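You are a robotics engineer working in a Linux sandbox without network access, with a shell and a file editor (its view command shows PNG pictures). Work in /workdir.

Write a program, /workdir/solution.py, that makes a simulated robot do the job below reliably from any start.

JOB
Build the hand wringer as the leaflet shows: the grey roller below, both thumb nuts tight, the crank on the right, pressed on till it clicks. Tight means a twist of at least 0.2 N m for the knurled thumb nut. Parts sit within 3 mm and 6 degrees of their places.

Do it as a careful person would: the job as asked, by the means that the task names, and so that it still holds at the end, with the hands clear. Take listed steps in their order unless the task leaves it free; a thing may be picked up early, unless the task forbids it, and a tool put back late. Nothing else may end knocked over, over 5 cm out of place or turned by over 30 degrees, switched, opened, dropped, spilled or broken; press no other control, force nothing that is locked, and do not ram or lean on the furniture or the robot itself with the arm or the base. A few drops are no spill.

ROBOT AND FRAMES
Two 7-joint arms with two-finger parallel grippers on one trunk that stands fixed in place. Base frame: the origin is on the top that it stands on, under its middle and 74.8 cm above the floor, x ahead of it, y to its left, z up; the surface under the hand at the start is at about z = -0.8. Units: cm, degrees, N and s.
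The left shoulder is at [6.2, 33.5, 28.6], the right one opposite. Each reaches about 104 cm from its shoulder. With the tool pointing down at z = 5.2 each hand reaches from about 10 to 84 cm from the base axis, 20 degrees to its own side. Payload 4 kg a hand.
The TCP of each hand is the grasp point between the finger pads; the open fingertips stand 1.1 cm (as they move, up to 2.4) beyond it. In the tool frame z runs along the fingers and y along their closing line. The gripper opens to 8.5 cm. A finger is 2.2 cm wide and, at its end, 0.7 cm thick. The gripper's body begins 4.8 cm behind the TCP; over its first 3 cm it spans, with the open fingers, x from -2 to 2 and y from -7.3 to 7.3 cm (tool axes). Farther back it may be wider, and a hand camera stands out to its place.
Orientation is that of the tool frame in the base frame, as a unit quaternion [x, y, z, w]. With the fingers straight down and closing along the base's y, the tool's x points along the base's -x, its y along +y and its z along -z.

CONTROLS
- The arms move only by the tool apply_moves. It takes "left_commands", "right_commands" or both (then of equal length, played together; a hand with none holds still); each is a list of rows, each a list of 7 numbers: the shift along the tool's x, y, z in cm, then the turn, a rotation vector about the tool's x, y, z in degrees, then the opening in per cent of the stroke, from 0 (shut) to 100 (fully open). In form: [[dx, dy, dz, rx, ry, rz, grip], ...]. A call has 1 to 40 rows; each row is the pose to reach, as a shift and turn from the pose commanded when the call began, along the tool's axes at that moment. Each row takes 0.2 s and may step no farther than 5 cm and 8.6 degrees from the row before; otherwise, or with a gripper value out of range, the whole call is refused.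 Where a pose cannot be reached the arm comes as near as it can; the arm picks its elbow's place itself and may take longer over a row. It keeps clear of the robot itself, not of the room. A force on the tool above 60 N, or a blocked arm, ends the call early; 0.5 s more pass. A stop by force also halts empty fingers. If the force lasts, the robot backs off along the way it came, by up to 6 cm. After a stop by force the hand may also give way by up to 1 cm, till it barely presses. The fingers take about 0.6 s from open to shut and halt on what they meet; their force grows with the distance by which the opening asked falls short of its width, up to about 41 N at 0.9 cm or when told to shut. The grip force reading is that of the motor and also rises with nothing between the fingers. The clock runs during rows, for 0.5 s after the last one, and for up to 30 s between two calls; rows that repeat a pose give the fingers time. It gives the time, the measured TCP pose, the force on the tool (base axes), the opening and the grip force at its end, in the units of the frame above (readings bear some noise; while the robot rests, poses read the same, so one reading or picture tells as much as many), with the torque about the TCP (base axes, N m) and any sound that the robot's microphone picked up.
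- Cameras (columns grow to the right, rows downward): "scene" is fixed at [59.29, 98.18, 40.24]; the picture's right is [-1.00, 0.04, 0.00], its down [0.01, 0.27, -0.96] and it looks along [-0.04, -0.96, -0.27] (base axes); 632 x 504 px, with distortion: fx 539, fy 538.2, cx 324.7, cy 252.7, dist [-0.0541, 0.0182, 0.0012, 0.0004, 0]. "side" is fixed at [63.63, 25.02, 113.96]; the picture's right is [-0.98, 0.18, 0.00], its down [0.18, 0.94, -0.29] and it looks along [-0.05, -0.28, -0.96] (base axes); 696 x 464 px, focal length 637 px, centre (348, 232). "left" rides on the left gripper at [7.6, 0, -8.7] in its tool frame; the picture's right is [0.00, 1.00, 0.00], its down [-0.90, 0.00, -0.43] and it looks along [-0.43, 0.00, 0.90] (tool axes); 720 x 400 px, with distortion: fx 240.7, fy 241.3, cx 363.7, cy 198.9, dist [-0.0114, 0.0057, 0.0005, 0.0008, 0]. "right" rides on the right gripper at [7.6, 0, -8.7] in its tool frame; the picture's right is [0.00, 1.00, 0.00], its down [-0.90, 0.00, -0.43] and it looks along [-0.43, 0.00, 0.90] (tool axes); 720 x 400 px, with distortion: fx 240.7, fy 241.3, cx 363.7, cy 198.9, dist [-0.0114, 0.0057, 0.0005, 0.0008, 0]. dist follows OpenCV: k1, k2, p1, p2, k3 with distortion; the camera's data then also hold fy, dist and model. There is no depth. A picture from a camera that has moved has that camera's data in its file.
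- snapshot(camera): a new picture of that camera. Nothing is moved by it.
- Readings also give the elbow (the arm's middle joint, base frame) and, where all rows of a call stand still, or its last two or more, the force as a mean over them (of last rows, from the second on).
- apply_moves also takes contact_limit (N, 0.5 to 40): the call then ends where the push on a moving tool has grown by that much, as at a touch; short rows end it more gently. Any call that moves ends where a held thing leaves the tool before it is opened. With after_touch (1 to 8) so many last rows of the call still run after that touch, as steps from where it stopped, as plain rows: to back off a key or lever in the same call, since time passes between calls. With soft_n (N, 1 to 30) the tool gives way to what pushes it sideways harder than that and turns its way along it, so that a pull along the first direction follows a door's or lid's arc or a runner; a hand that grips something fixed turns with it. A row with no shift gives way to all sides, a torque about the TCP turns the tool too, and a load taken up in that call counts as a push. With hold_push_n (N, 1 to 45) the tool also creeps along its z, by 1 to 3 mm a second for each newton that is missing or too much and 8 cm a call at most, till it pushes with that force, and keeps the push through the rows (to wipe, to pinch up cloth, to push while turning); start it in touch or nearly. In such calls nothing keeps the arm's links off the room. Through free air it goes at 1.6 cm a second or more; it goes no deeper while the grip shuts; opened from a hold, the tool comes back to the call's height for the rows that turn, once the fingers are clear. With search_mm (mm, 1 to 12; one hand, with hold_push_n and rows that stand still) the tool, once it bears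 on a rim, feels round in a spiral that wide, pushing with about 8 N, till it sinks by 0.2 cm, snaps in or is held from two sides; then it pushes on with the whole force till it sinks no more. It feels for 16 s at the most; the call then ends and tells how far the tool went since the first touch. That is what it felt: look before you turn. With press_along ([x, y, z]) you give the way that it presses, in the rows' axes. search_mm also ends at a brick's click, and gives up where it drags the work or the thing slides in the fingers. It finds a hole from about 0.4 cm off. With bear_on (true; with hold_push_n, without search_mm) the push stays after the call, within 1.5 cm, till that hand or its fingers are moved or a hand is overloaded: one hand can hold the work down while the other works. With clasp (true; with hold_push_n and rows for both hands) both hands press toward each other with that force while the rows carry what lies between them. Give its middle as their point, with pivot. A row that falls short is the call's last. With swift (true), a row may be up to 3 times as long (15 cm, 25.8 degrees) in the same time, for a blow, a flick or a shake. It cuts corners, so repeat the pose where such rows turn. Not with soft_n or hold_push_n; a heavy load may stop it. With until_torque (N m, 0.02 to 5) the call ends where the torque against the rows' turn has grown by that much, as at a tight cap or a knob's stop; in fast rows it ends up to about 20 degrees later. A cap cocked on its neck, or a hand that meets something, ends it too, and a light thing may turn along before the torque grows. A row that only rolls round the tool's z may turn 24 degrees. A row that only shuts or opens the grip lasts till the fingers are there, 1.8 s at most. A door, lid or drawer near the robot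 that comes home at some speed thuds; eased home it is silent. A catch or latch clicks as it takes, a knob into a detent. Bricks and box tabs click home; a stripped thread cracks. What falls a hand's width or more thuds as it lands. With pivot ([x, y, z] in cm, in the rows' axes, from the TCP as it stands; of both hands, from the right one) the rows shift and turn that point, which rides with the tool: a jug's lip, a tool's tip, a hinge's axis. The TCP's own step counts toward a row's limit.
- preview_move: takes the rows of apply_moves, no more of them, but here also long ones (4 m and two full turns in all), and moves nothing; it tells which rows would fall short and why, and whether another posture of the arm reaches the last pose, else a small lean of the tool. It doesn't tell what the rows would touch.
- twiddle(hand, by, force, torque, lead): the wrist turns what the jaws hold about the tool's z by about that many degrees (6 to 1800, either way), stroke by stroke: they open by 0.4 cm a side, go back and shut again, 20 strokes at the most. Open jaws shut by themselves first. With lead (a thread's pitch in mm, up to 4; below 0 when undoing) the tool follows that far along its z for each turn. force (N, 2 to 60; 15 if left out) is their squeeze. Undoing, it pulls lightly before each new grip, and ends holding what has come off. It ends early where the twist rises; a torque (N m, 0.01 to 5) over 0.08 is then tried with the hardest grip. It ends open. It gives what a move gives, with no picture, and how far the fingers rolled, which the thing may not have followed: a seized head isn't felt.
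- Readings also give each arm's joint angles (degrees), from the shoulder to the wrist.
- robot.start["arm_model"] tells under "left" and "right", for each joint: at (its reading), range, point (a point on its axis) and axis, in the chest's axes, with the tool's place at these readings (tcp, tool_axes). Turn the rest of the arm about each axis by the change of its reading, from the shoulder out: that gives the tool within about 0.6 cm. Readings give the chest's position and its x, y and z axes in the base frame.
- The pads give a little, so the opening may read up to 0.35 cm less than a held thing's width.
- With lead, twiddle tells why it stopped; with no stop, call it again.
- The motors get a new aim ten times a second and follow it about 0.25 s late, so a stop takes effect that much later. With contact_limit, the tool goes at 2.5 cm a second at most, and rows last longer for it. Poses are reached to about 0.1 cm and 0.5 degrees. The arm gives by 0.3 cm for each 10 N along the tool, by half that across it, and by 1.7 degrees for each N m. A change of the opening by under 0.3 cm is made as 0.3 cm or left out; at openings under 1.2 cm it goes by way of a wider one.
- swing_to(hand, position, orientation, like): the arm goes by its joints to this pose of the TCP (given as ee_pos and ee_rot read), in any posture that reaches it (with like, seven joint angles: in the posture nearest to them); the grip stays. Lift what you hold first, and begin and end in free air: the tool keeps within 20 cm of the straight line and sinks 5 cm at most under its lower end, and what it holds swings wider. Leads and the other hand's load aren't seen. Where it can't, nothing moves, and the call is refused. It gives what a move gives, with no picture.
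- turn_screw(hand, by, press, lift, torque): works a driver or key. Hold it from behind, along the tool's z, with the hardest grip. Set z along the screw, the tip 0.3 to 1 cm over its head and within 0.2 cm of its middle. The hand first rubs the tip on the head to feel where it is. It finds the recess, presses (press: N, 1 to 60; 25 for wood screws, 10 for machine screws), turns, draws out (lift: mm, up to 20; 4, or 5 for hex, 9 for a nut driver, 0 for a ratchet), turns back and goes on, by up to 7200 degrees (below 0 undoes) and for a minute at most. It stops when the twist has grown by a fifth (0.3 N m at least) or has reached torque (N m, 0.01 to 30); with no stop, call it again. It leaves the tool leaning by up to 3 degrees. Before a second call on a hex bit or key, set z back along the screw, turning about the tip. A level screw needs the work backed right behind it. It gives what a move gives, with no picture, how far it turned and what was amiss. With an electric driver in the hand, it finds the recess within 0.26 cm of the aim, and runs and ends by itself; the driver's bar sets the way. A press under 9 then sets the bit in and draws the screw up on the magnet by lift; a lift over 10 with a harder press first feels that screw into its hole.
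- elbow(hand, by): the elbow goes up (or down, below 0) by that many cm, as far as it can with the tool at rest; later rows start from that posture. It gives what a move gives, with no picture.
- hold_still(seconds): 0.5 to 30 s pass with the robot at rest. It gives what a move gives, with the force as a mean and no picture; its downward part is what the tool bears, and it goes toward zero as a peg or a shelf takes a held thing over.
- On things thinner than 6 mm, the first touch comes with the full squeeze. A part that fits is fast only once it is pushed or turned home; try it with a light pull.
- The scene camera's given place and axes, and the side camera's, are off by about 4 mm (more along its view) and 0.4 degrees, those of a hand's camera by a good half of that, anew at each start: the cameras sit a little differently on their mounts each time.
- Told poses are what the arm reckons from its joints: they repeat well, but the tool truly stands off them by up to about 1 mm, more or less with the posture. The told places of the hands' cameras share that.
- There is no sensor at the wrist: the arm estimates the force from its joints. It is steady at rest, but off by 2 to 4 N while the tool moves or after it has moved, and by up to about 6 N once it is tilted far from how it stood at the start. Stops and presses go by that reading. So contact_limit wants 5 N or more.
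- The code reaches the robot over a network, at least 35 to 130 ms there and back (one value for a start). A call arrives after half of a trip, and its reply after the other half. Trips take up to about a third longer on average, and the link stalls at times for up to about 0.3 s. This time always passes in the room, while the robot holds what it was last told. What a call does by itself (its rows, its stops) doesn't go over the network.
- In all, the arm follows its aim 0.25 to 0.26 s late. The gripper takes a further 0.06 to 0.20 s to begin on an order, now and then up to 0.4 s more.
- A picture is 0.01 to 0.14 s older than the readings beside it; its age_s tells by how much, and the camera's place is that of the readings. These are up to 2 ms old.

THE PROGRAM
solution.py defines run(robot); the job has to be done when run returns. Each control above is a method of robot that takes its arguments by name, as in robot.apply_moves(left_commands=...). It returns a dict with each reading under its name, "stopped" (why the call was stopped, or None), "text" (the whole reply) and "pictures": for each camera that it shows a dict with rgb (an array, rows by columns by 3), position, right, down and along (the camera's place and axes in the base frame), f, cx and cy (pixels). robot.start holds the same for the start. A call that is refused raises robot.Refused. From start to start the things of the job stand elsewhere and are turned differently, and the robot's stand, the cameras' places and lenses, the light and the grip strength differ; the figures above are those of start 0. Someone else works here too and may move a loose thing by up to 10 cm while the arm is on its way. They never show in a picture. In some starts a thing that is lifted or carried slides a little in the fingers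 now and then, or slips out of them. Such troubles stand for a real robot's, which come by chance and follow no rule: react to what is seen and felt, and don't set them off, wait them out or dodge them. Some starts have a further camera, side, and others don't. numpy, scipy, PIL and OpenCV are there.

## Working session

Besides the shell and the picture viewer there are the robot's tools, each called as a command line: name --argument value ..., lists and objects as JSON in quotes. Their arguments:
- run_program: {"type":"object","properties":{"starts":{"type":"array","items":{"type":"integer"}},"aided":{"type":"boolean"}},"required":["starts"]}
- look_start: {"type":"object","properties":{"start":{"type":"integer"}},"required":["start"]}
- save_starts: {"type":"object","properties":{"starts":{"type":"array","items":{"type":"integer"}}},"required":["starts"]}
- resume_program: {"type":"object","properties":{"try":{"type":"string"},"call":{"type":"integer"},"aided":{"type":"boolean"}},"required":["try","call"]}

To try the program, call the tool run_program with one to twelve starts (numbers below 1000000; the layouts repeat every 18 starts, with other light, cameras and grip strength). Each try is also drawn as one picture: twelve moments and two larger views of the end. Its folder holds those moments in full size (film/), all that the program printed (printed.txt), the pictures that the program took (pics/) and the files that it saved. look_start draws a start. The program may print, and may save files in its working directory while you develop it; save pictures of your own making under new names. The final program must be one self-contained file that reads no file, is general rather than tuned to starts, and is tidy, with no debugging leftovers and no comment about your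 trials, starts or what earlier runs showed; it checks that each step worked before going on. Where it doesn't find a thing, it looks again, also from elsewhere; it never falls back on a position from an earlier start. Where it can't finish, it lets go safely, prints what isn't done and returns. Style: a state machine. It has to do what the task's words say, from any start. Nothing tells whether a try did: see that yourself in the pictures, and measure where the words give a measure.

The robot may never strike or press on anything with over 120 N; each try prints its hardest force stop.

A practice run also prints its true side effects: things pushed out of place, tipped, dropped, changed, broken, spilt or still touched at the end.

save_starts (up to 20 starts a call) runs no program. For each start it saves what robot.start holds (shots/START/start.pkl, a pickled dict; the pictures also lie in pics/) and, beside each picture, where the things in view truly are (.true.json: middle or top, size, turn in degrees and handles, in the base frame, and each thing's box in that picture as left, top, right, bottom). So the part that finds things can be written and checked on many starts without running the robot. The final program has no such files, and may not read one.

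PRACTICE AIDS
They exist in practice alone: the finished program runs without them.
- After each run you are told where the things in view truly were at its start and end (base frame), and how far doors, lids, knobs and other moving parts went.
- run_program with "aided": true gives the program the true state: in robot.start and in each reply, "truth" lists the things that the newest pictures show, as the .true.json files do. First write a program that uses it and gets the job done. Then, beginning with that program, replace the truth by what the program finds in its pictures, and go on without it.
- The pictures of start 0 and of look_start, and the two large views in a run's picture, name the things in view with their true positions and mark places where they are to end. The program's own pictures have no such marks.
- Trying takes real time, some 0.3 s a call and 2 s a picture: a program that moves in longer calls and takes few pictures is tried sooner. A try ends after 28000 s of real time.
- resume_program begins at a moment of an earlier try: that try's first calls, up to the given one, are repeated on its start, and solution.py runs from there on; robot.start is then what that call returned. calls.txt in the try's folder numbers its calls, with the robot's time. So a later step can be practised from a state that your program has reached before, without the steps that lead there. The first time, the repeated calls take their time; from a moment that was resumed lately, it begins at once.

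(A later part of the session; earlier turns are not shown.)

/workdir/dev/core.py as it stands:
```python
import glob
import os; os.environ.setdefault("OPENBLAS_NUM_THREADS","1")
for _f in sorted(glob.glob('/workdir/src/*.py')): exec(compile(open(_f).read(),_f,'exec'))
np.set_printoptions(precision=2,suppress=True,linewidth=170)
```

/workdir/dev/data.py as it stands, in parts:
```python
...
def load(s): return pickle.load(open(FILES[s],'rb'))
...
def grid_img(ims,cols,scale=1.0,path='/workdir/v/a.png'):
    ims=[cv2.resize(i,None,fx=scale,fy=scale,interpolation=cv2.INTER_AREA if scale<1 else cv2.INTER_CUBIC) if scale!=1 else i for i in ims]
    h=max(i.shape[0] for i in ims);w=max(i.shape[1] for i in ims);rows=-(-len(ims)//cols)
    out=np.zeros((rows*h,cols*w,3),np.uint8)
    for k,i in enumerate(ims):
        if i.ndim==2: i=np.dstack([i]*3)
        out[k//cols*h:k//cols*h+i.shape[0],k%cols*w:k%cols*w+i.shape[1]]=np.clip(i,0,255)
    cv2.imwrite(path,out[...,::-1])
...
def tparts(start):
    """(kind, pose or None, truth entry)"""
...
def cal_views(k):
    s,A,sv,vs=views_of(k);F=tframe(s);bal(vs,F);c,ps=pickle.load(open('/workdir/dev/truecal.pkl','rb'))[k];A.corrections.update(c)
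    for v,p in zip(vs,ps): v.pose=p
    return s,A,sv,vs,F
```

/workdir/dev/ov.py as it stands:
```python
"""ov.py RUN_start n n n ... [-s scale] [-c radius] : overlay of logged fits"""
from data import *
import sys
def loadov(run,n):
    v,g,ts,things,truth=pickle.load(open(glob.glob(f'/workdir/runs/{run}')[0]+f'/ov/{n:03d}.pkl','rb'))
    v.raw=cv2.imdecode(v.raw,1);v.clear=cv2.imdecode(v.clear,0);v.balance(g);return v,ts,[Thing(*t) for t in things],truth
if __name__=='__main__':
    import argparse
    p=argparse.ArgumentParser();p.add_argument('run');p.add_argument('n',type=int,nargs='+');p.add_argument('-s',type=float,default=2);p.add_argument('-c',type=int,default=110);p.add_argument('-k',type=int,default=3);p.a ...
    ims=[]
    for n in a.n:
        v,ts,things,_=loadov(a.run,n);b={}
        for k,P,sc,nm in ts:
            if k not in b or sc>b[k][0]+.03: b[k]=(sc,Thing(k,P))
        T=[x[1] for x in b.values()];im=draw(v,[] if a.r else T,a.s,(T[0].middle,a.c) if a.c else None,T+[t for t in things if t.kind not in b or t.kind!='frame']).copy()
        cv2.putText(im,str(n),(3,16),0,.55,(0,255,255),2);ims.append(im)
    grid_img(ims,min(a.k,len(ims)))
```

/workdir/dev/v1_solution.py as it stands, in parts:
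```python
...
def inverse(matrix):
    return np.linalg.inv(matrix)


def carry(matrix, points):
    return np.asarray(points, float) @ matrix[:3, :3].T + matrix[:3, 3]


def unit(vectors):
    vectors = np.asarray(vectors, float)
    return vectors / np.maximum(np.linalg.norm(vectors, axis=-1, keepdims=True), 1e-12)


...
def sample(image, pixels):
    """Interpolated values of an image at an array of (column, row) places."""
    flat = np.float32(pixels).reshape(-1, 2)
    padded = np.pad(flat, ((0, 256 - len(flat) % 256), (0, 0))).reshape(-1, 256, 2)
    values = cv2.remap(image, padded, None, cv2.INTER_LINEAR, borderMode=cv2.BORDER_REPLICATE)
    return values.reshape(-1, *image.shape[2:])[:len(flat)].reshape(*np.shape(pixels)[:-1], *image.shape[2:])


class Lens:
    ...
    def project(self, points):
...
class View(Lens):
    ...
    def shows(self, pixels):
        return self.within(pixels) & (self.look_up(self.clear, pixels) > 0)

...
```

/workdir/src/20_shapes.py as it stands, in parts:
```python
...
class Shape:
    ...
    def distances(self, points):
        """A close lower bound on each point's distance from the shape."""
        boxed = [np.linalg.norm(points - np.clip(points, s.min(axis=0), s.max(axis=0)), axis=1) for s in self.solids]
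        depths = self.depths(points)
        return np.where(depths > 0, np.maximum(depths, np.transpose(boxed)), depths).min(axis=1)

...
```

```bash
cd /workdir && sed -n 1,50p runs/034_start7/log.txt | grep -v "fit frame" | cut -c1-150; grep -n -A75 "== right pressure block" runs/034_start7/log.txt | cut -c1-170 | head -75
```

```text
  [0] find_frame t=0 cpu=1 
    search frame 0.48 err[0.17 0.21 0.06] tilt0/0 yaw0.5
    search frame 0.29 err[-18.59 -20.82   0.68] tilt0/0 yaw-0.7
  [0] first_survey t=0 cpu=2 
    identify yellow roller 0.80 err[-0.11 -0.01 -0.  ] tilt0/90 yaw-0.2 at[31.9 27.5  2.6] lean0
    identify grey roller 0.73 err[-0.03  0.03 -0.02] tilt0/90 yaw-0.1 at[78.  26.6  2.6] lean0
    identify bar 0.79 err[ 0.03  0.04 -0.09] tilt0/0 yaw0.2 at[83.3  1.8  1.7] lean0
    identify crank 0.82 err[-0.02 -0.03 -0.02] tilt86/88 yaw-0.5 at[27.5 13.   1.7] lean86
    identify liner 0.69 err[-0.05 -0.04 -0.02] tilt0/0 yaw-0.5 at[71.7 21.2  4.7] lean0
    identify liner 0.56 err[-0.07  0.08 -0.05] tilt0/0 yaw0.1 at[62.  32.5  4.7] lean0
    identify liner 0.57 err[-35.24 -37.88  -3.8 ] tilt77/0 yaw-23.1 at[26.9 -5.5  0.9] lean77
    identify block 0.73 err[ 0.05 -0.   -0.02] tilt0/0 yaw-0.3 at[90.1 20.9  3.1] lean0
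    identify block 0.72 err[-0.16 -0.04  0.  ] tilt0/0 yaw-0.1 at[19.5  5.1  3.1] lean0
    identify nut 0.88 err[-0.04  0.01 -0.09] tilt0/0 yaw10.9 at[69.3 33.   1.4] lean0
    identify nut 0.73 err[-0.1  -0.   -0.07] tilt0/0 yaw-41.1 at[54.1 26.7  1.4] lean0
    identify spring 0.69 err[-0.1  -0.08  0.04] tilt3/0 yaw-22.1 at[23.6 22.   1.7] lean3
    identify spring 0.64 err[ 0.    0.03 -0.05] tilt8/0 yaw-20.1 at[38.2  3.1  1.6] lean8
    identify spring 0.45 err[45.86 28.49 -0.69] tilt90/0 yaw-19.8 at[84.1 31.6  1. ] lean90
    identify spring 0.51 err[49.82 23.27 -0.03] tilt0/0 yaw-20.1 at[88.  26.4  1.7] lean0
    identify spring 0.64 err[34.41 17.72 -0.24] tilt90/0 yaw-34.4 at[72.6 20.8  1.5] lean90
  [18] choose t=37 cpu=35 
  [18] inspect t=37 cpu=35 
    identify liner 0.77 err[-38.68 -24.07  -4.52] tilt88/0 yaw5.6 at[33.1 -2.9  0.2] lean88
  [22] choose t=72 cpu=37 
  [22] inspect t=72 cpu=37 
    identify spring 0.65 err[-0.03  0.03 -0.02] tilt0/0 yaw-20.1 at[38.2  3.1  1.7] lean0
  [26] choose t=80 cpu=39 
== left liner: left cost 1.1 fitting True lean 0>0 w2.3
  [26] approach t=80 cpu=42 
    search liner 0.74 err[-0.03 -0.11 -0.01] tilt0/0 yaw-0.4
  [29] grip t=97 cpu=43 
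      #30 apply_moves left {'contact_limit': 8.0} F[-1.0, -2.9, -2.0] M[0.48, -0.38, -0.04] o4.35 p[71.7, 21.08, 9.15] 
  [31] lift t=101 cpu=43 
  [32] carry_over t=103 cpu=43 
    search liner 0.71 err[-0.02  0.02  0.18] tilt0/0 yaw-0.2
    search liner 0.77 err[-0.02 -0.03  0.02] tilt0/0 yaw-0.2
  [34] align t=106 cpu=43 [15.54  0.01  0.26]
      #35 apply_moves left {'contact_limit': 8.0} F[-1.7, -2.0, -2.5] M[0.3, -0.41, -0.11] o2.27 p[63.73, 13.34, 23.7] 
    search liner 0.76 err[-0.    0.03  0.12] tilt1/0 yaw-0.2
    search liner 0.76 err[-0.   -0.08 -0.3 ] tilt1/0 yaw-0.2
  [36] insert t=109 cpu=43 [12.34  0.03  0.57]
      #37 apply_moves left {'contact_limit': 8.0} F[-2.0, -0.6, -2.4] M[0.12, -0.39, -0.22] o2.27 p[63.7, 13.28, 11.52] stopped in row 39 (left hand):
  [37] release t=117 cpu=43 [0.16 0.04 0.26]
    search liner 0.58 err[-0.   -0.02 -0.  ] tilt0/0 yaw-0.2
    search liner 0.62 err[0.01 0.18 0.49] tilt1/0 yaw-0.0
  [40] choose t=120 cpu=43 
right liner: no hand can take it as it lies
  [40] recover t=120 cpu=47 
227:== right pressure block: left cost 9.6 fitting False lean 30>30 w3.4
228-  [211] approach t=532 cpu=189 
229-    search block 0.83 err[ 0.02 -0.14  0.  ] tilt0/0 yaw-0.3
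230-  [213] grip t=541 cpu=190 
231-      #214 apply_moves left {'contact_limit': 8.0} F[-2.7, -1.7, 0.4] M[0.15, -0.36, 0.24] o5.44 p[89.24, 21.35, 4.83] 
232-  [215] lift t=546 cpu=190 
233-  [216] carry_over t=548 cpu=190 
234-    search block 0.81 err[-0.07 -0.07  0.09] tilt1/1 yaw0.7
235-    search block 0.81 err[-0.07 -0.01  0.12] tilt1/1 yaw0.7
236-  [218] set_down t=550 cpu=190 
237-      #219 apply_moves left {'contact_limit': 5} F[-0.6, -1.0, 0.2] M[0.15, -0.17, -0.13] o3.39 p[74.39, 26.08, 5.39] stopped in row 5 (left hand): the force on the t
238-    search block 0.14 err[ 0.04 -2.36  1.27] tilt0/91 yaw0.1
239-  [222] inspect t=555 cpu=190 
240-    identify block 0.57 err[-0.01 -0.3   0.04] tilt76/91 yaw0.4 at[74.4 27.   1.8] lean76
241-    identify block 0.56 err[-0.02 -0.3  -0.07] tilt106/91 yaw-0.8 at[74.4 27.   1.7] lean106
242-    identify block 0.57 err[-0.   -0.3   0.04] tilt76/91 yaw0.3 at[74.4 27.   1.8] lean76
243-    identify block 0.51 err[ 0.37 -0.4  -0.19] tilt74/91 yaw15.7 at[74.8 26.9  1.6] lean74
244-  [226] choose t=559 cpu=197 
245:== right pressure block: left cost 11.9 fitting False lean 16>60 w3.4
246-  [226] approach t=559 cpu=199 
247-    search block 0.60 err[ 0.01 -0.36  0.03] tilt78/91 yaw-1.1
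248-  [228] grip t=575 cpu=199 
249-      #229 apply_moves left {'contact_limit': 8.0} F[-1.1, 0.5, -2.9] M[0.21, -0.23, -0.13] o5.44 p[74.42, 26.39, 3.64] 
250-  [230] lift t=580 cpu=199 
251-  [231] carry_over t=582 cpu=199 
252-    search block 0.60 err[-0.11 -0.19  0.14] tilt0/170 yaw-0.3
253-    search block 0.61 err[-0.04 -0.19 -0.02] tilt2/170 yaw-0.2
254-  [233] set_down t=586 cpu=199 
255-      #234 apply_moves left {'contact_limit': 5} F[-0.7, -0.8, -1.0] M[-0.03, -0.28, -0.11] o3.36 p[72.86, 25.33, 4.78] stopped in row 6 (left hand): the force on the
256-    search block 0.17 err[-3.82 -0.31  0.97] tilt0/83 yaw-3.7
257-  [237] inspect t=591 cpu=199 
258-    identify block 0.68 err[-0.03 -0.18 -0.  ] tilt82/83 yaw-2.3 at[78.9 26.   2.1] lean82
259-  [241] choose t=598 cpu=201 
260:== right pressure block: left cost 13.5 fitting False lean 38>45 w3.4
261-  [241] approach t=598 cpu=202 
262-    search block 0.76 err[-0.08 -0.16 -0.  ] tilt82/83 yaw-0.8
263-  [243] grip t=604 cpu=202 
264-      #244 apply_moves left {'contact_limit': 8.0} F[-1.4, -2.0, 1.4] M[0.39, -0.32, 0.06] o5.44 p[77.67, 25.6, 3.84] 
265-  [245] lift t=609 cpu=202 
266-  [246] carry_over t=611 cpu=202 
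267-    search block 0.82 err[0.23 0.04 0.19] tilt2/2 yaw-1.3
268-    search block 0.86 err[-0.05 -0.11  0.13] tilt2/2 yaw-1.3
269-  [248] set_down t=615 cpu=202 
270-      #249 apply_moves left {'contact_limit': 5} F[-1.6, -0.1, -1.3] M[-0.13, -0.01, -0.09] o3.39 p[39.72, 28.6, 4.56] stopped in row 9 (left hand): the force on the 
271-    search block 0.83 err[-0.31 -0.21 -0.01] tilt0/0 yaw-0.7
272-  [252] choose t=621 cpu=202 
273:== right pressure block: left cost 0.8 fitting True lean 0>0 w2.3
274-  [252] approach t=621 cpu=202 
275-    search block 0.63 err[ 0.02 -0.06 -0.02] tilt0/0 yaw-0.7
276-  [254] grip t=624 cpu=203 
277-      #255 apply_moves left {'contact_limit': 8.0} F[-2.4, -1.5, -0.1] M[0.13, -0.52, -0.09] o4.19 p[38.28, 27.77, 4.94] 
278-  [256] lift t=629 cpu=203 
279-  [257] carry_over t=630 cpu=203 
280-    search block 0.81 err[ 0.01  0.03 -0.05] tilt1/1 yaw-0.0
281-    search block 0.83 err[ 0.01 -0.04  0.05] tilt1/1 yaw-0.1
282-    fit frame 0.81 d[ 0.01 -0.02  0.03][ 0.1  0.  -0.2] err[ 0.   -0.14  0.08] tilt0/0 yaw-0.2
283-  [259] align t=632 cpu=203 [9.14 0.11 0.84]
284-      #260 apply_moves left {'contact_limit': 8.0} F[0.2, -1.2, -2.1] M[0.02, -0.06, -0.15] o2.27 p[44.66, 13.61, 18.39] 
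285-    search block 0.79 err[0.01 0.   0.01] tilt0/0 yaw-0.0
286-    search block 0.80 err[ 0.   -0.05  0.09] tilt0/0 yaw-0.0
287-    fit frame 0.80 d[0.02 0.02 0.  ][ 0.1  0.  -0.1] err[ 0.02 -0.11  0.05] tilt0/0 yaw-0.3
288-  [261] insert t=635 cpu=203 [4.83 0.01 0.39]
289-      #262 apply_moves left {'contact_limit': 8.0} F[-0.4, 3.0, 0.4] M[-0.41, -0.19, -0.22] o2.27 p[44.71, 13.68, 13.53] stopped in row 25 (left hand): the force on t
290-  [262] release t=641 cpu=203 [-0.03  0.08  0.27]
291-    search block 0.73 err[-0.05 -0.03 -0.01] tilt1/0 yaw-0.2
292-    search block 0.74 err[-0.05 -0.08  0.11] tilt2/0 yaw-0.2
293-  [265] choose t=644 cpu=203 
294-== left spring: left cost 3.9 fitting True lean 15>15 w1.9
295-  [265] approach t=644 cpu=206 
296-    search spring 0.78 err[-0.03 -0.07 -0.02] tilt1/0 yaw37.9
297-  [267] grip t=649 cpu=206 
298-      #268 apply_moves left {'contact_limit': 8.0} F[-2.8, -1.4, -1.4] M[0.23, -0.55, -0.28] o3.9 p[24.12, 21.76, 3.55] 
299-  [269] lift t=654 cpu=206 
300-  [270] carry_over t=655 cpu=206 
301-    search spring 0.47 err[ 0.03 -0.17  0.04] tilt0/1 yaw37.8
```

```bash
cd /workdir && grep -n -A16 "== right spring" runs/034_start7/log.txt | cut -c1-170 | head -30;  grep -n -A45 "== top bar" runs/034_start7/log.txt | cut -c1-190 | head -45; sed -n 217,224p runs/034_start7/calls.txt | cut -c1-200; cd dev; python3 ov.py 034_start7 218 222 280 -k 3 -s 2 -c 110
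```

```text
315:== right spring: left cost 14.3 fitting False lean 45>45 w1.9
316-  [278] approach t=669 cpu=208 
317-    search spring 0.12 err[-14.66  24.69  -0.24] tilt90/0 yaw-23.0
318-  [280] inspect t=675 cpu=208 
319-  [292] choose t=697 cpu=213 
320-  [292] survey t=697 cpu=213 
321-    fit frame 0.61 d[0.02 0.05 0.08][-0.1  0.   0.2] err[-0.03 -0.06  0.13] tilt0/0 yaw-0.3
322-    search frame 0.61 err[-0.03 -0.06  0.11] tilt0/0 yaw-0.4
323-    identify bar 0.77 err[ 0.02 -0.08 -0.08] tilt0/0 yaw0.3 at[83.3  1.7  1.7] lean0
324-    identify crank 0.80 err[-0.04 -0.1  -0.03] tilt86/88 yaw-0.3 at[27.5 12.9  1.7] lean86
325-    identify nut 0.79 err[-0.07  0.03 -0.1 ] tilt0/0 yaw10.9 at[69.2 33.   1.4] lean0
326-    identify nut 0.73 err[-0.14  0.01 -0.09] tilt0/0 yaw-41.1 at[54.1 26.7  1.4] lean0
327-    identify spring 0.70 err[-0.07 -0.2  -0.02] tilt0/0 yaw-20.1 at[38.1  2.9  1.7] lean0
328-  [309] choose t=728 cpu=220 
329:== right spring: left cost 1.1 fitting True lean 0>0 w1.9
330-  [309] approach t=728 cpu=221 
331-    search spring 0.78 err[ 0.01 -0.04 -0.02] tilt1/0 yaw24.9
332-  [312] grip t=746 cpu=221 
333-      #313 apply_moves left {'contact_limit': 8.0} F[-0.9, -0.5, -1.2] M[0.25, -0.34, -0.12] o3.87 p[38.21, 3.12, 3.69] 
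334-  [314] lift t=750 cpu=221 
335-  [315] carry_over t=752 cpu=221 
336-    search spring 0.54 err[ 0.06 -0.   -0.01] tilt0/1 yaw24.5
337-    search spring 0.54 err[ 0.06 -0.08  0.09] tilt1/1 yaw24.5
338-    fit frame 0.80 d[ 0.06 -0.02  0.02][ 0. -0.  0.] err[ 0.03 -0.1   0.07] tilt0/0 yaw-0.3
339-  [317] align t=754 cpu=221 [6.32 0.05 0.4 ]
340-      #318 apply_moves left {'contact_limit': 8.0} F[-2.1, -1.3, 0.6] M[0.19, -0.37, -0.13] o1.89 p[44.66, 13.72, 17.66] 
341-    search spring 0.60 err[ 0.02 -0.05  0.04] tilt0/1 yaw24.5
342-    search spring 0.59 err[ 0.02 -0.04  0.02] tilt1/1 yaw24.5
343-    fit frame 0.82 d[ 0.01 -0.02 -0.01][ 0. -0. -0.] err[ 0.04 -0.11  0.04] tilt0/0 yaw-0.3
344-  [319] insert t=756 cpu=221 [2.39 0.05 0.36]
350:== top bar: left cost 19.6 fitting False lean 25>25 w2.1
351-  [323] approach t=764 cpu=223 
352-    search bar 0.77 err[-0.05  0.01 -0.05] tilt1/0 yaw0.2
353-  [325] grip t=771 cpu=223 
354-      #326 apply_moves left {'contact_limit': 8.0} F[-0.5, -1.4, 0.6] M[0.24, -0.14, -0.09] o4.06 p[82.55, 2.36, 4.27] 
355-  [327] lift t=775 cpu=223 
356-  [328] carry_over t=778 cpu=223 
357-    search bar 0.40 err[-0.2   0.2   0.09] tilt1/16 yaw-0.8
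358-    search bar 0.43 err[-0.18 -0.01 -0.4 ] tilt2/16 yaw-2.7
359-  [330] set_down t=783 cpu=223 
360-      #331 apply_moves left {'contact_limit': 5} F[-3.1, -0.1, -2.5] M[-0.11, -0.43, 0.14] o1.63 p[38.78, 28.72, 5.48] stopped in row 3 (left hand): the force on the tool changed by as m
361-    search bar 0.55 err[ 0.03 -0.23 -0.46] tilt0/4 yaw0.0
362-  [334] choose t=787 cpu=223 
363:== top bar: left cost 0.9 fitting True lean 15>15 w1.6
364-  [334] approach t=787 cpu=223 
365-    search bar 0.67 err[-0.1  -0.28 -0.3 ] tilt2/4 yaw-0.5
366-  [336] grip t=793 cpu=223 
367-      #337 apply_moves left {'contact_limit': 8.0} F[-2.1, -1.0, -2.1] M[0.16, -0.15, -0.16] o3.68 p[39.02, 27.69, 4.1] 
368-top bar: the fingers did not close on it as expected
369-  [338] recover t=797 cpu=223 
370-      #339 apply_moves left {'contact_limit': 5} F[-2.0, -1.7, -2.0] M[0.3, -0.25, -0.24] o1.98 p[39.04, 27.68, 4.1] stopped in row 1 (left hand): the force on the tool changed by as muc
371-  [341] inspect t=801 cpu=223 
372-    identify bar 0.73 err[-0.08 -0.12 -0.01] tilt4/4 yaw-0.5 at[38.7 27.6  2.2] lean4
373-  [345] choose t=805 cpu=225 
374:== top bar: left cost 1.9 fitting True lean 4>0 w1.6
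375-  [345] approach t=805 cpu=225 
376-    search bar 0.79 err[-0.01 -0.06  0.02] tilt2/4 yaw-0.5
377-  [347] grip t=811 cpu=225 
378-      #348 apply_moves left {'contact_limit': 8.0} F[-2.4, -0.8, 0.1] M[0.22, -0.43, -0.1] o3.55 p[38.87, 27.73, 4.54] 
379-  [349] lift t=816 cpu=225 
380-  [350] carry_over t=817 cpu=225 
381-    search bar 0.71 err[ 0.02 -0.07 -0.06] tilt1/1 yaw-0.4
382-    search bar 0.71 err[ 0.02 -0.06 -0.06] tilt1/1 yaw-0.5
383-    fit frame 0.60 d[ 0.01  0.04 -0.03][-0.  -0.  -0.3] err[ 0.05 -0.06  0.02] tilt0/0 yaw-0.6
384-    search frame 0.62 err[ 0.05 -0.06  0.04] tilt0/0 yaw-0.6
385-  [352] align t=819 cpu=225 [3.64 0.12 0.72]
386-      #353 apply_moves left {'contact_limit': 8.0} F[-3.0, 0.5, -2.6] M[-0.05, -0.62, -0.11] o1.6 p[54.3, 13.56, 20.12] 
387-    search bar 0.70 err[ 0.02 -0.03  0.01] tilt0/0 yaw-0.4
388-    search bar 0.70 err[ 0.02 -0.02  0.01] tilt0/0 yaw-0.4
389-    fit frame 0.56 d[-0.06  0.01 -0.01][ 0. -0. -0.] err[-0.   -0.05  0.04] tilt0/0 yaw-0.6
390-    search frame 0.59 err[-0.01 -0.14  0.07] tilt0/0 yaw0.0
391-  [354] insert t=821 cpu=226 [1.99 0.05 0.41]
392-      #355 apply_moves left {'contact_limit': 8.0} F[-2.3, -1.7, -1.4] M[0.32, -0.36, -0.07] o1.6 p[54.25, 13.52, 18.17] stopped in row 19 (left hand): the force on the tool changed by a
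393-  [355] release t=826 cpu=226 [0.04 0.05 0.29]
394-    search bar 0.78 err[-0.03 -0.04 -0.07] tilt3/0 yaw0.3
217 550.2 s apply_moves
218 550.2 s snapshot
219 552.7 s apply_moves
220 553.8 s apply_moves
221 555.3 s apply_moves
222 555.4 s snapshot
223 556.8 s apply_moves
224 556.9 s snapshot
```

View /workdir/v/a.png

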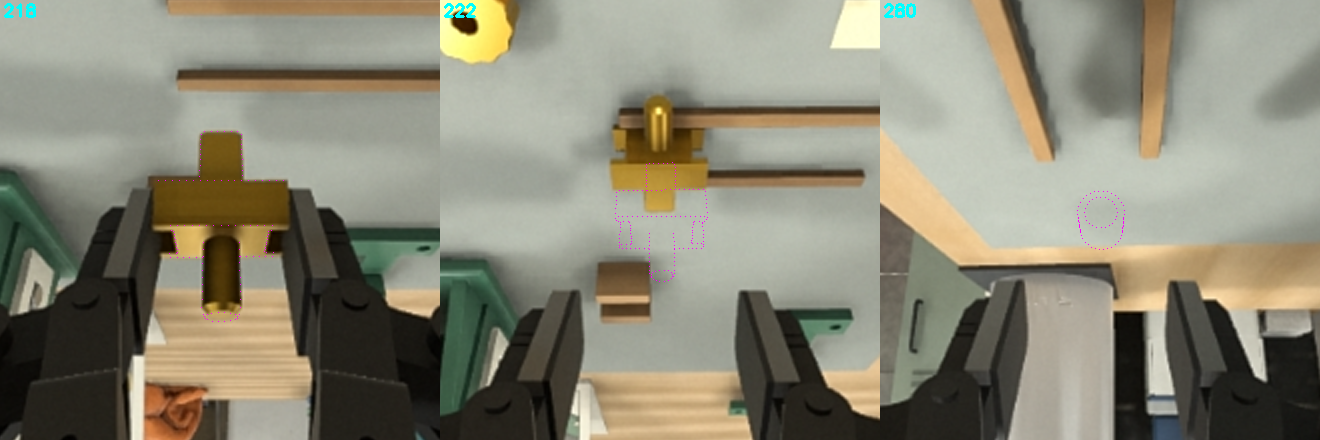

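```bash
cd /workdir/dev && cat data.py | head -70; cat p8.py; cat both.sh; python3 - <<'E'
from data import *
for k in [0,1,2,39]+list(range(4,18)):
    d=pickle.load(open(f'scenes/{k}.pkl','rb'))
    if k==0: print(type(d), d.keys() if isinstance(d,dict) else [type(x) for x in d])
    break
E
```

```text
import glob,pickle
from core import *
FILES={int(f.split('start')[1].split('/')[0]):f for f in sorted(glob.glob('/workdir/runs/0[01]*/survey.pkl'))}
def load(s): return pickle.load(open(FILES[s],'rb'))
def tframe(start):
    t=[t for t in start['truth'] if t['name']=='wringer frame'][0]
    return shift(*t['centre'][:2],t['foot_top_z'][0])@turn('z',t['yaw'])
def grid_img(ims,cols,scale=1.0,path='/workdir/v/a.png'):
    ims=[cv2.resize(i,None,fx=scale,fy=scale,interpolation=cv2.INTER_AREA if scale<1 else cv2.INTER_CUBIC) if scale!=1 else i for i in ims]
    h=max(i.shape[0] for i in ims);w=max(i.shape[1] for i in ims);rows=-(-len(ims)//cols)
    out=np.zeros((rows*h,cols*w,3),np.uint8)
    for k,i in enumerate(ims):
        if i.ndim==2: i=np.dstack([i]*3)
        out[k//cols*h:k//cols*h+i.shape[0],k%cols*w:k%cols*w+i.shape[1]]=np.clip(i,0,255)
    cv2.imwrite(path,out[...,::-1])
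NAMES={'bearing liner':'liner','pressure block':'block','wringer spring':'spring','grey roller':'grey roller','yellow roller':'yellow roller','top bar':'bar','knurled thumb nut':'nut','wringer crank':'crank'}
def tparts(start):
    """(kind, pose or None, truth entry)"""
    F=tframe(start);out=[]
    for t in start['truth']:
        k=NAMES.get(t['name'])
        if not k: continue
        P=None;m=shift(*-SHAPES[k].middle)
        if 'roller' in k: P=shift(*t['centre'])@pose(F[:3,:3])@m
        elif t['tilt']<2: P=shift(*t['centre'])@turn('z',t['yaw'])@m
        out.append((k,P,t))
    return out
def rtool(rd,h): return pose(Rotation.from_quat(rd[h+'_ee_rot']).as_matrix(),rd[h+'_ee_pos'])
class FakeRobot:
    Refused=Exception
    def __init__(s,start): s.start=start
def views_of(k):
    s,log=load(k);A=Arms(FakeRobot(s));sv=[A.view(c,p) for c,p in s['pictures'].items()];vs=[]
    for cam,pic,rd,_ in log:
        A.reading=rd;vs.append(A.view(cam,pic))
    return s,A,sv,vs
def bal(vs,F):
    grid=carry(F,[(x,y,0) for x in np.arange(-35,35,1.) for y in np.arange(-18,11,1.)])
    for v in vs:
        p=v.project(grid);c=sample(v.image,p[v.shows(p)]);l=np.log(c+2);ok=(np.abs(l[:,0]-l[:,1])<.12)&(np.abs(l[:,2]-l[:,1]+.08)<.15);v.balance(128/np.median(c[ok],axis=0))
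def draw(v,things,sc=1,crop=None,others=()):
    im=cv2.resize(v.raw,None,fx=sc,fy=sc,interpolation=cv2.INTER_CUBIC)
    for t in things:
        for o in outlines(t,[v if t.kind!='pad strip' else v.unmasked()],others):
            for p in o.pixels:
                q=np.int32((p+.5)*sc);im[q[1],q[0]]=(255,0,255) if t.kind!='crank' else (0,255,255)
    if crop is not None:
        c,r=crop;c=np.int32(v.project(np.array(c))*sc);r=int(r*sc);im=np.pad(im,((r,r),(r,r),(0,0)));c=np.int32(np.clip(c,0,v.size*sc));im=im[c[1]:c[1]+2*r,c[0]:c[0]+2*r]
    return im
def cal_views(k):
    s,A,sv,vs=views_of(k);F=tframe(s);bal(vs,F);c,ps=pickle.load(open('/workdir/dev/truecal.pkl','rb'))[k];A.corrections.update(c)
    for v,p in zip(vs,ps): v.pose=p
    return s,A,sv,vs,F
from data import *
from p4 import report
import time,sys,core
for k in map(int,sys.argv[1:]):
    s,A,sv,vs=views_of(k);F=tframe(s);t0=time.time();S=Scene([A.kinematics[h].shoulder for h in HANDS]);sv=[v for v in sv if v.camera!='side']
    ok=S.find_frame(sv) and S.find_front(sv)
    if not ok: print(k,'no frame',S.frame);continue
    e=apart(S.frame.pose,F);fs=agreement(S.frame,sv)[0]
    for c in ('left','right','scene'):
        g=128/S.board_colour([v for v in sv+vs if v.camera==c])
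        for v in sv+vs:
            if v.camera==c: v.balance(g)
    calibrate([S.frame,S.board],[v for v in vs+sv if v.camera in HANDS],A.corrections);t1=time.time()
    S.find_fixtures(sv+vs);t=[t for t in s['truth'] if 'leaflet' in t['name']][0];L=shift(*t['centre'][:2],F[2,3]-.9)@turn('z',t['yaw']);t2=time.time()
    core.DEBUG[:]=[0];S.find_parts(vs)
    print(k,f'{t1-t0:.0f}+{t2-t1:.0f}+{time.time()-t2:.0f}s F{fs:.2f}',np.array([*e,*apart(S.frame.pose,F)]),f'L{S.leaflet_score:.2f}',S.leaflet and np.array(apart(S.leaflet.pose,L)).round(1),len(S.fixed),'|'.join(report(t,sc,s) if t in S.loose else f'({sc:.2f})' for sc,t in core.DEBUG[1:] if sc>.5 and (sc<.68 or '!' in report(t,sc,s))),dict(S.missing()) or '',flush=True)
    pickle.dump(([(t.kind,t.pose) for t in [S.board]+S.things()],A.corrections,s),open(f'/workdir/dev/scenes/{k}.pkl','wb'))
(python3 $1 0 1 2 4 5 6 7 8 9 > /tmp/a.txt 2>&1 &  python3 $1 10 11 12 13 14 15 16 17 39 > /tmp/b.txt 2>&1; wait); cat /tmp/a.txt /tmp/b.txt
<class 'tuple'> [<class 'list'>, <class 'dict'>, <class 'dict'>]
```

```bash
cd /workdir/dev && cat > t.py <<'E'
from data import *
ims=[]
for k in [0,1,2,39]+list(range(4,18)):
    s,A,sv,vs,F=cal_views(k)
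    print(k,[(kk[:4],carry(inverse(F),t['centre']).round(1)) for kk,P,t in tparts(s) if 'roller' in kk])
from ov import loadov
for run,ns in (('034_start7',(222,237,280,334)),):
  for n in ns:
    v,ts,things,truth=loadov(run,n);F=things[0].pose
    xs,ys=np.arange(-38,38,.1),np.arange(-3,-21,-.1)
    P=carry(F,np.stack([*np.meshgrid(xs,ys),np.full((len(ys),len(xs)),.4)],-1).reshape(-1,3));p=v.project(P)
    im=(sample(v.raw,p)*v.shows(p)[:,None]).reshape(len(ys),len(xs),3)
    im[::20,::4]=255;im[::4,::20]=255
    ims.append(im)
grid_img(ims,1,1.5)
E
python3 t.py
```

```text
0 [('grey', array([-23.3, -13.6,   2. ])), ('yell', array([ 22.7, -13.3,   2. ]))]
1 [('grey', array([-23.6, -13.3,   2. ])), ('yell', array([ 22.4, -13.6,   2. ]))]
2 [('grey', array([-23.6, -13.4,   2. ])), ('yell', array([ 22.5, -13.6,   2. ]))]
39 [('grey', array([-23.4, -13.5,   2. ])), ('yell', array([ 22.6, -13.5,   2. ]))]
4 [('grey', array([-23.4, -13.7,   2. ])), ('yell', array([ 22.6, -13.3,   2. ]))]
5 [('grey', array([-23.4, -13.7,   2. ])), ('yell', array([ 22.6, -13.3,   2. ]))]
6 [('grey', array([-23.5, -13.6,   2. ])), ('yell', array([ 22.6, -13.3,   2. ]))]
7 [('grey', array([-23.6, -13.4,   2. ])), ('yell', array([ 22.4, -13.5,   2. ]))]
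8 [('grey', array([-23.6, -13.3,   2. ])), ('yell', array([ 22.4, -13.6,   2. ]))]
9 [('grey', array([-23.6, -13.2,   2. ])), ('yell', array([ 22.4, -13.6,   2. ]))]
10 [('grey', array([-23.6, -13.3,   2. ])), ('yell', array([ 22.5, -13.5,   2. ]))]
11 [('grey', array([-23.6, -13.2,   2. ])), ('yell', array([ 22.4, -13.6,   2. ]))]
12 [('grey', array([-23.5, -13.6,   2. ])), ('yell', array([ 22.6, -13.2,   2. ]))]
13 [('grey', array([-23.5, -13.4,   2. ])), ('yell', array([ 22.5, -13.6,   2. ]))]
14 [('grey', array([-23.5, -13.3,   2. ])), ('yell', array([ 22.5, -13.6,   2. ]))]
15 [('grey', array([-23.4, -13.5,   2. ])), ('yell', array([ 22.6, -13.3,   2. ]))]
16 [('grey', array([-23.5, -13.4,   2. ])), ('yell', array([ 22.5, -13.6,   2. ]))]
17 [('grey', array([-23.4, -13.6,   2. ])), ('yell', array([ 22.6, -13.3,   2. ]))]
```

View /workdir/v/a.png

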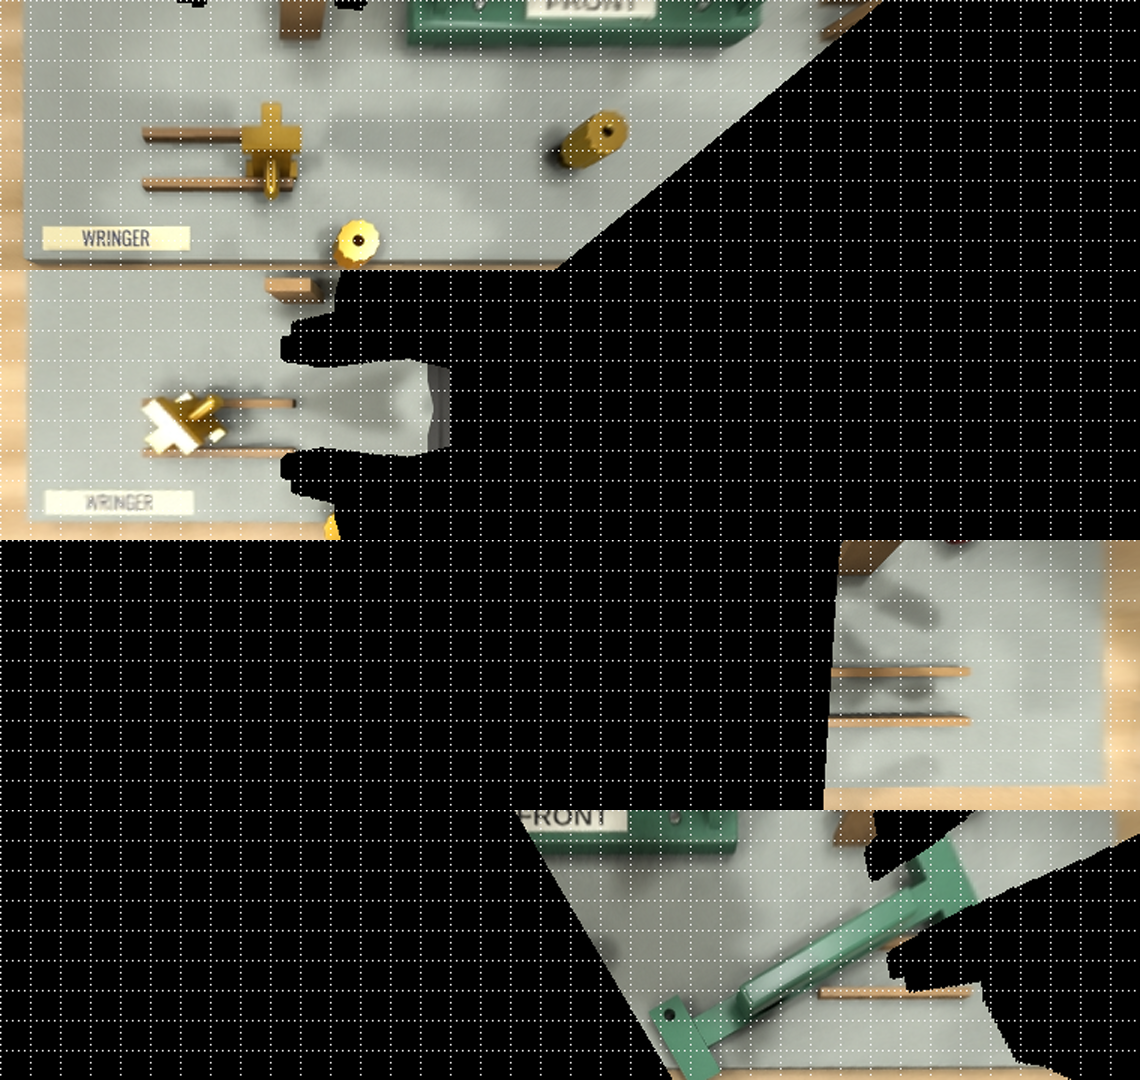

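```bash
cd /workdir && sed -n 18,23p runs/034_start7/calls.txt; ls runs/034_start7/pics | head -40 | tr '\n' ' '; cd dev; python3 - <<'E'
from data import *
fs=sorted(glob.glob('/workdir/runs/034_start7/pics/*.png'))
print(fs[12:14])
grid_img([cv2.imread(f)[...,::-1] for f in fs[12:14]],2,1)
E
```

```text
18 37.1 s snapshot
19 69.3 s apply_moves
20 69.3 s snapshot
21 71.9 s apply_moves
22 71.9 s snapshot
23 75.3 s apply_moves
000_left.json 000_left.png 000_right.json 000_right.png 000_scene.json 000_scene.png 000_side.json 000_side.png 004_left.json 004_left.png 007_left.json 007_left.png 009_left.json 009_left.png 012_left.json 012_left.png 016_right.json 016_right.png 019_right.json 019_right.png 021_right.json 021_right.png 023_right.json 023_right.png 026_right.json 026_right.png 028_right.json 028_right.png 031_right.json 031_right.png 033_right.json 033_right.png 037_left.json 037_left.png 044_left.json 044_left.png 046_left.json 046_left.png 051_left.json 051_left.png ['/workdir/runs/034_start7/pics/026_right.png', '/workdir/runs/034_start7/pics/028_right.png']
```

View /workdir/v/a.png

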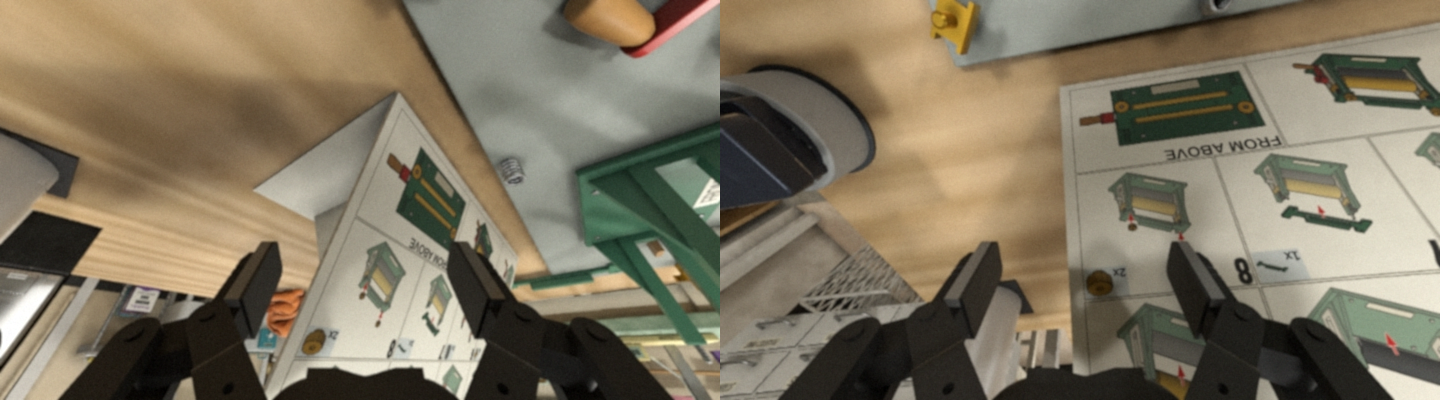

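```bash
cd /workdir/dev && cat ../src/20_shapes.py; cat > t.py <<'E'
from data import *
from scipy.spatial import ConvexHull
for k in [0,1,2,39]+list(range(4,18)):
    s,_=load(k);print(k,[(kk,t['tilt']) for kk,P,t in tparts(s) if 'roller' not in kk and t['tilt']>2 and not(kk=='crank' and 80<t['tilt']<95)],end=' ')
print()
for kind in ('liner','block','spring','nut','bar','crank','grey roller','yellow roller'):
    sh=SHAPES[kind];lo,hi=sh.corners.min(0),sh.corners.max(0)
    P=np.random.uniform(lo,hi,(200000,3));P=P[sh.distances(P)<=0];c=P.mean(0)
    H=ConvexHull(sh.corners);out={}
    # quasi-static rolling: local minima of support height
    d=unit(np.random.normal(size=(3000,3)));V=sh.corners[H.vertices]-c
    for it in range(1500):
        v=V[(d@V.T).argmax(1)];g=v-(v*d).sum(1,keepdims=True)*d;d=unit(d-0.004*unit(g))
    d=-d
    key=[(int(round(np.degrees(np.arccos(a[2]))/3)*3),0 if kind in ROUND or abs(a[2])>.999 else int(round(np.degrees(np.arctan2(abs(a[1]),a[0] if kind=='crank' else abs(a[0])))/10)*10)) for a in d]
    print(kind,c.round(2),[(k,round(n/30)) for k,n in Counter(key).most_common(9) if n>20])
E
python3 t.py
```

```text
# ---------------------------------------------------------------- shapes

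def box(xs, ys, zs):
    """Corners of a box; a single number stands for a span from minus to plus that."""
    return np.array(list(itertools.product(*[(-s, s) if np.isscalar(s) else s for s in (xs, ys, zs)])), float)


def lathe(axis, profile, at=(0, 0, 0), sides=24):
    """Corners of a turned solid; the profile lists (place along the axis, radius)."""
    angles = np.arange(sides) * 2 * np.pi / sides
    rings = [np.c_[r * np.cos(angles), r * np.sin(angles), np.full(sides, along)] for along, r in profile]
    return np.roll(np.vstack(rings), {"z": 0, "x": 1}[axis], axis=1) + at


def mirrored(corners, axes):
    flips = itertools.product(*[(1, -1) if axis in axes else (1,) for axis in "xyz"])
    return [np.vstack(corners) * flip for flip in flips]


class Shape:
    """A rigid thing as a union of convex solids, with sample points along its edges and over its faces."""

    def __init__(self, painted, holes=(), spacing=0.25):
        self.paints = [paint for paint, solids in painted.items() for _ in solids]
        self.solids = [solid for solids in painted.values() for solid in solids]
        self.corners = np.vstack(self.solids)
        self.low, self.high = self.corners.min(axis=0), self.corners.max(axis=0)
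        self.middle, self.radius = (self.low + self.high) / 2, np.linalg.norm(self.high - self.low) / 2
        hulls = [ConvexHull(solid) for solid in self.solids]
        planes = [np.unique(hull.equations.round(5), axis=0) for hull in hulls]
        self.planes = np.vstack(planes).astype(np.float32)
        self.first_plane = np.cumsum([0] + [len(p) for p in planes[:-1]])
        main = [i for i, paint in enumerate(self.paints) if paint == self.paints[0]]
        area, random = sum(hulls[i].area for i in main), np.random.default_rng(0)
        self.inner = np.vstack([random.dirichlet(np.full(len(self.solids[i]), 2.5 / len(self.solids[i])),
                                                 round(60 * hulls[i].area / area)) @ self.solids[i] for i in main])
        samples = np.array([(*sample, [index, length, 0]) for index, hull in enumerate(hulls)
                            for *sample, length in self._edges(hull, spacing)])
        points, _, normal_a, normal_b, _ = np.swapaxes(samples, 0, 1)
        buried = [self.contains(points + 0.02 * a - 0.01 * unit(b - (a * b).sum(1)[:, None] * a))
                  for a, b in ((normal_a, normal_b), (normal_b, normal_a))]
        samples = list(samples[~(buried[0] | buried[1])])
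        for ring, normal in holes:
            more = [-1, np.linalg.norm(ring[1] - ring[0]), 0]
            samples += [(p, unit(np.cross(normal, p - ring.mean(axis=0))), normal, normal, more) for p in ring]
        self.points, self.tangents, self.normal_a, self.normal_b, more = np.swapaxes(np.array(samples), 0, 1)
        self.owner, self.lengths = more[:, 0].astype(int), more[:, 1]
        self.sharp = ((self.normal_a * self.normal_b).sum(1) < 0.5) | (self.owner < 0)
        scattered, gaps = [], np.full(len(self.points), np.inf)
        while gaps.max() > 0.3 + 0.1 * self.radius:
            scattered.append(self.points[gaps.argmax()])
            gaps = np.minimum(gaps, np.linalg.norm(self.points - scattered[-1], axis=1))
        self.scattered = np.array(scattered)

    def spheres(self, place):
        """Small spheres (x, y, z, radius) scattered over the shape's edges."""
        return np.c_[carry(place, self.scattered), np.full(len(self.scattered), 0.2)]

    @staticmethod
    def _edges(hull, spacing):
        for face, neighbours in enumerate(hull.neighbors):
            for corner, other in enumerate(neighbours):
                normal_a, normal_b = hull.equations[[face, other], :3]
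                if other > face and normal_a @ normal_b < 0.9999:
                    a, b = hull.points[np.delete(hull.simplices[face], corner)]
                    count = max(1, round(np.linalg.norm(b - a) / spacing))
                    for share in (np.arange(count) + 0.5) / count:
                        yield a + share * (b - a), unit(b - a), normal_a, normal_b, np.linalg.norm(b - a) / count

    def depths(self, points):
        """How far each point lies outside each solid's planes."""
        return np.maximum.reduceat(points @ self.planes[:, :3].T + self.planes[:, 3], self.first_plane, axis=1)

    def distances(self, points):
        """A close lower bound on each point's distance from the shape."""
        boxed = [np.linalg.norm(points - np.clip(points, s.min(axis=0), s.max(axis=0)), axis=1) for s in self.solids]
        depths = self.depths(points)
        return np.where(depths > 0, np.maximum(depths, np.transpose(boxed)), depths).min(axis=1)

    def contains(self, points):
        return self.depths(points).min(axis=1) < 0

    def entry(self, eye, points):
        """Where rays from the eye through the points enter the shape (1 is at the point), and in which solid."""
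        rays = (points - eye).astype(np.float32)
        first, solid = np.full(len(rays), np.inf), np.zeros(len(rays), int)
        aside = (self.middle - eye) @ (self.middle - eye) - (unit(rays) @ (self.middle - eye)) ** 2
        near = np.flatnonzero(aside < self.radius ** 2)
        if len(near):
            rate = self.planes[:, :3] @ rays[near].T
            rate[rate == 0] = 1e-9
            meet = -(self.planes @ np.float32([*eye, 1]))[:, None] / rate
            enter, leave = np.where(rate < 0, meet, 0), np.where(rate > 0, meet, np.inf)
            spans = list(zip(self.first_plane, [*self.first_plane[1:], None]))
            enter = np.array([enter[a:b].max(axis=0) for a, b in spans])
            enter[enter >= np.array([leave[a:b].min(axis=0) for a, b in spans])] = np.inf
            first[near], solid[near] = enter.min(axis=0), enter.argmin(axis=0)
        return first, solid

    def hides(self, eye, points):
        return self.entry(eye, points)[0] < 1 - 0.03 / np.linalg.norm(points - eye, axis=1)

    def edges_seen(self, eye, most):
        """Indices of edge samples that show from the eye, which lie on a solid's outline, and the thinning."""
        rays = eye - self.points
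        front_a, front_b = (rays * self.normal_a).sum(1) > 0, (rays * self.normal_b).sum(1) > 0
        seen = np.flatnonzero((front_a != front_b) | (front_a & self.sharp))
        thinning = len(seen) // most + 1
        seen = seen[::thinning]
        lift = np.where(self.owner[seen, None] < 0, 0.1, 0.01) * (self.normal_a[seen] + self.normal_b[seen])
        seen = seen[~self.hides(eye, self.points[seen] + lift)]
        return seen, (front_a != front_b)[seen], thinning

0 [('block', 5)] 1 [('liner', 90)] 2 [('bar', 3)] 39 [('bar', 4), ('nut', 47), ('crank', 95)] 4 [('liner', 90)] 5 [('block', 4)] 6 [('liner', 90), ('liner', 90), ('nut', 90)] 7 [] 8 [] 9 [('liner', 90), ('bar', 4)] 10 [('liner', 90)] 11 [('liner', 90), ('block', 5)] 12 [('liner', 90), ('block', 58)] 13 [('block', 58), ('liner', 90)] 14 [('spring', 90), ('liner', 90), ('nut', 43)] 15 [] 16 [] 17 [('block', 7), ('bar', 4)] 
liner [-0.    0.    3.71] [((90, 0), 58), ((90, 90), 32), ((0, 0), 3), ((180, 0), 3)]
block [ 0.   -0.01  2.26] [((90, 0), 61), ((60, 90), 16), ((90, 90), 12), ((123, 90), 9), ((0, 0), 2)]
spring [-0.   0.   1.1] [((90, 0), 82), ((0, 0), 9), ((180, 0), 9)]
nut [0.   0.   1.01] [((90, 0), 40), ((48, 0), 26), ((180, 0), 25), ((0, 0), 9)]
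bar [-0.03 -0.    0.81] [((0, 0), 32), ((144, 90), 23), ((180, 0), 21), ((90, 90), 5), ((93, 90), 2)]
crank [ 1.86  0.   -3.01] [((87, 90), 80), ((90, 0), 11), ((120, 170), 4)]
grey roller [ 0.02 -0.    0.  ] [((39, 90), 6), ((129, 90), 6), ((51, 90), 6), ((117, 90), 5), ((141, 90), 5), ((108, 90), 5), ((162, 90), 5), ((63, 90), 5), ((96, 90), 5)]
yellow roller [ 0.11  0.01 -0.01] [((108, 90), 6), ((162, 90), 6), ((96, 90), 5), ((153, 90), 5), ((6, 90), 5), ((174, 90), 5), ((84, 90), 5), ((63, 90), 5), ((39, 90), 5)]
```

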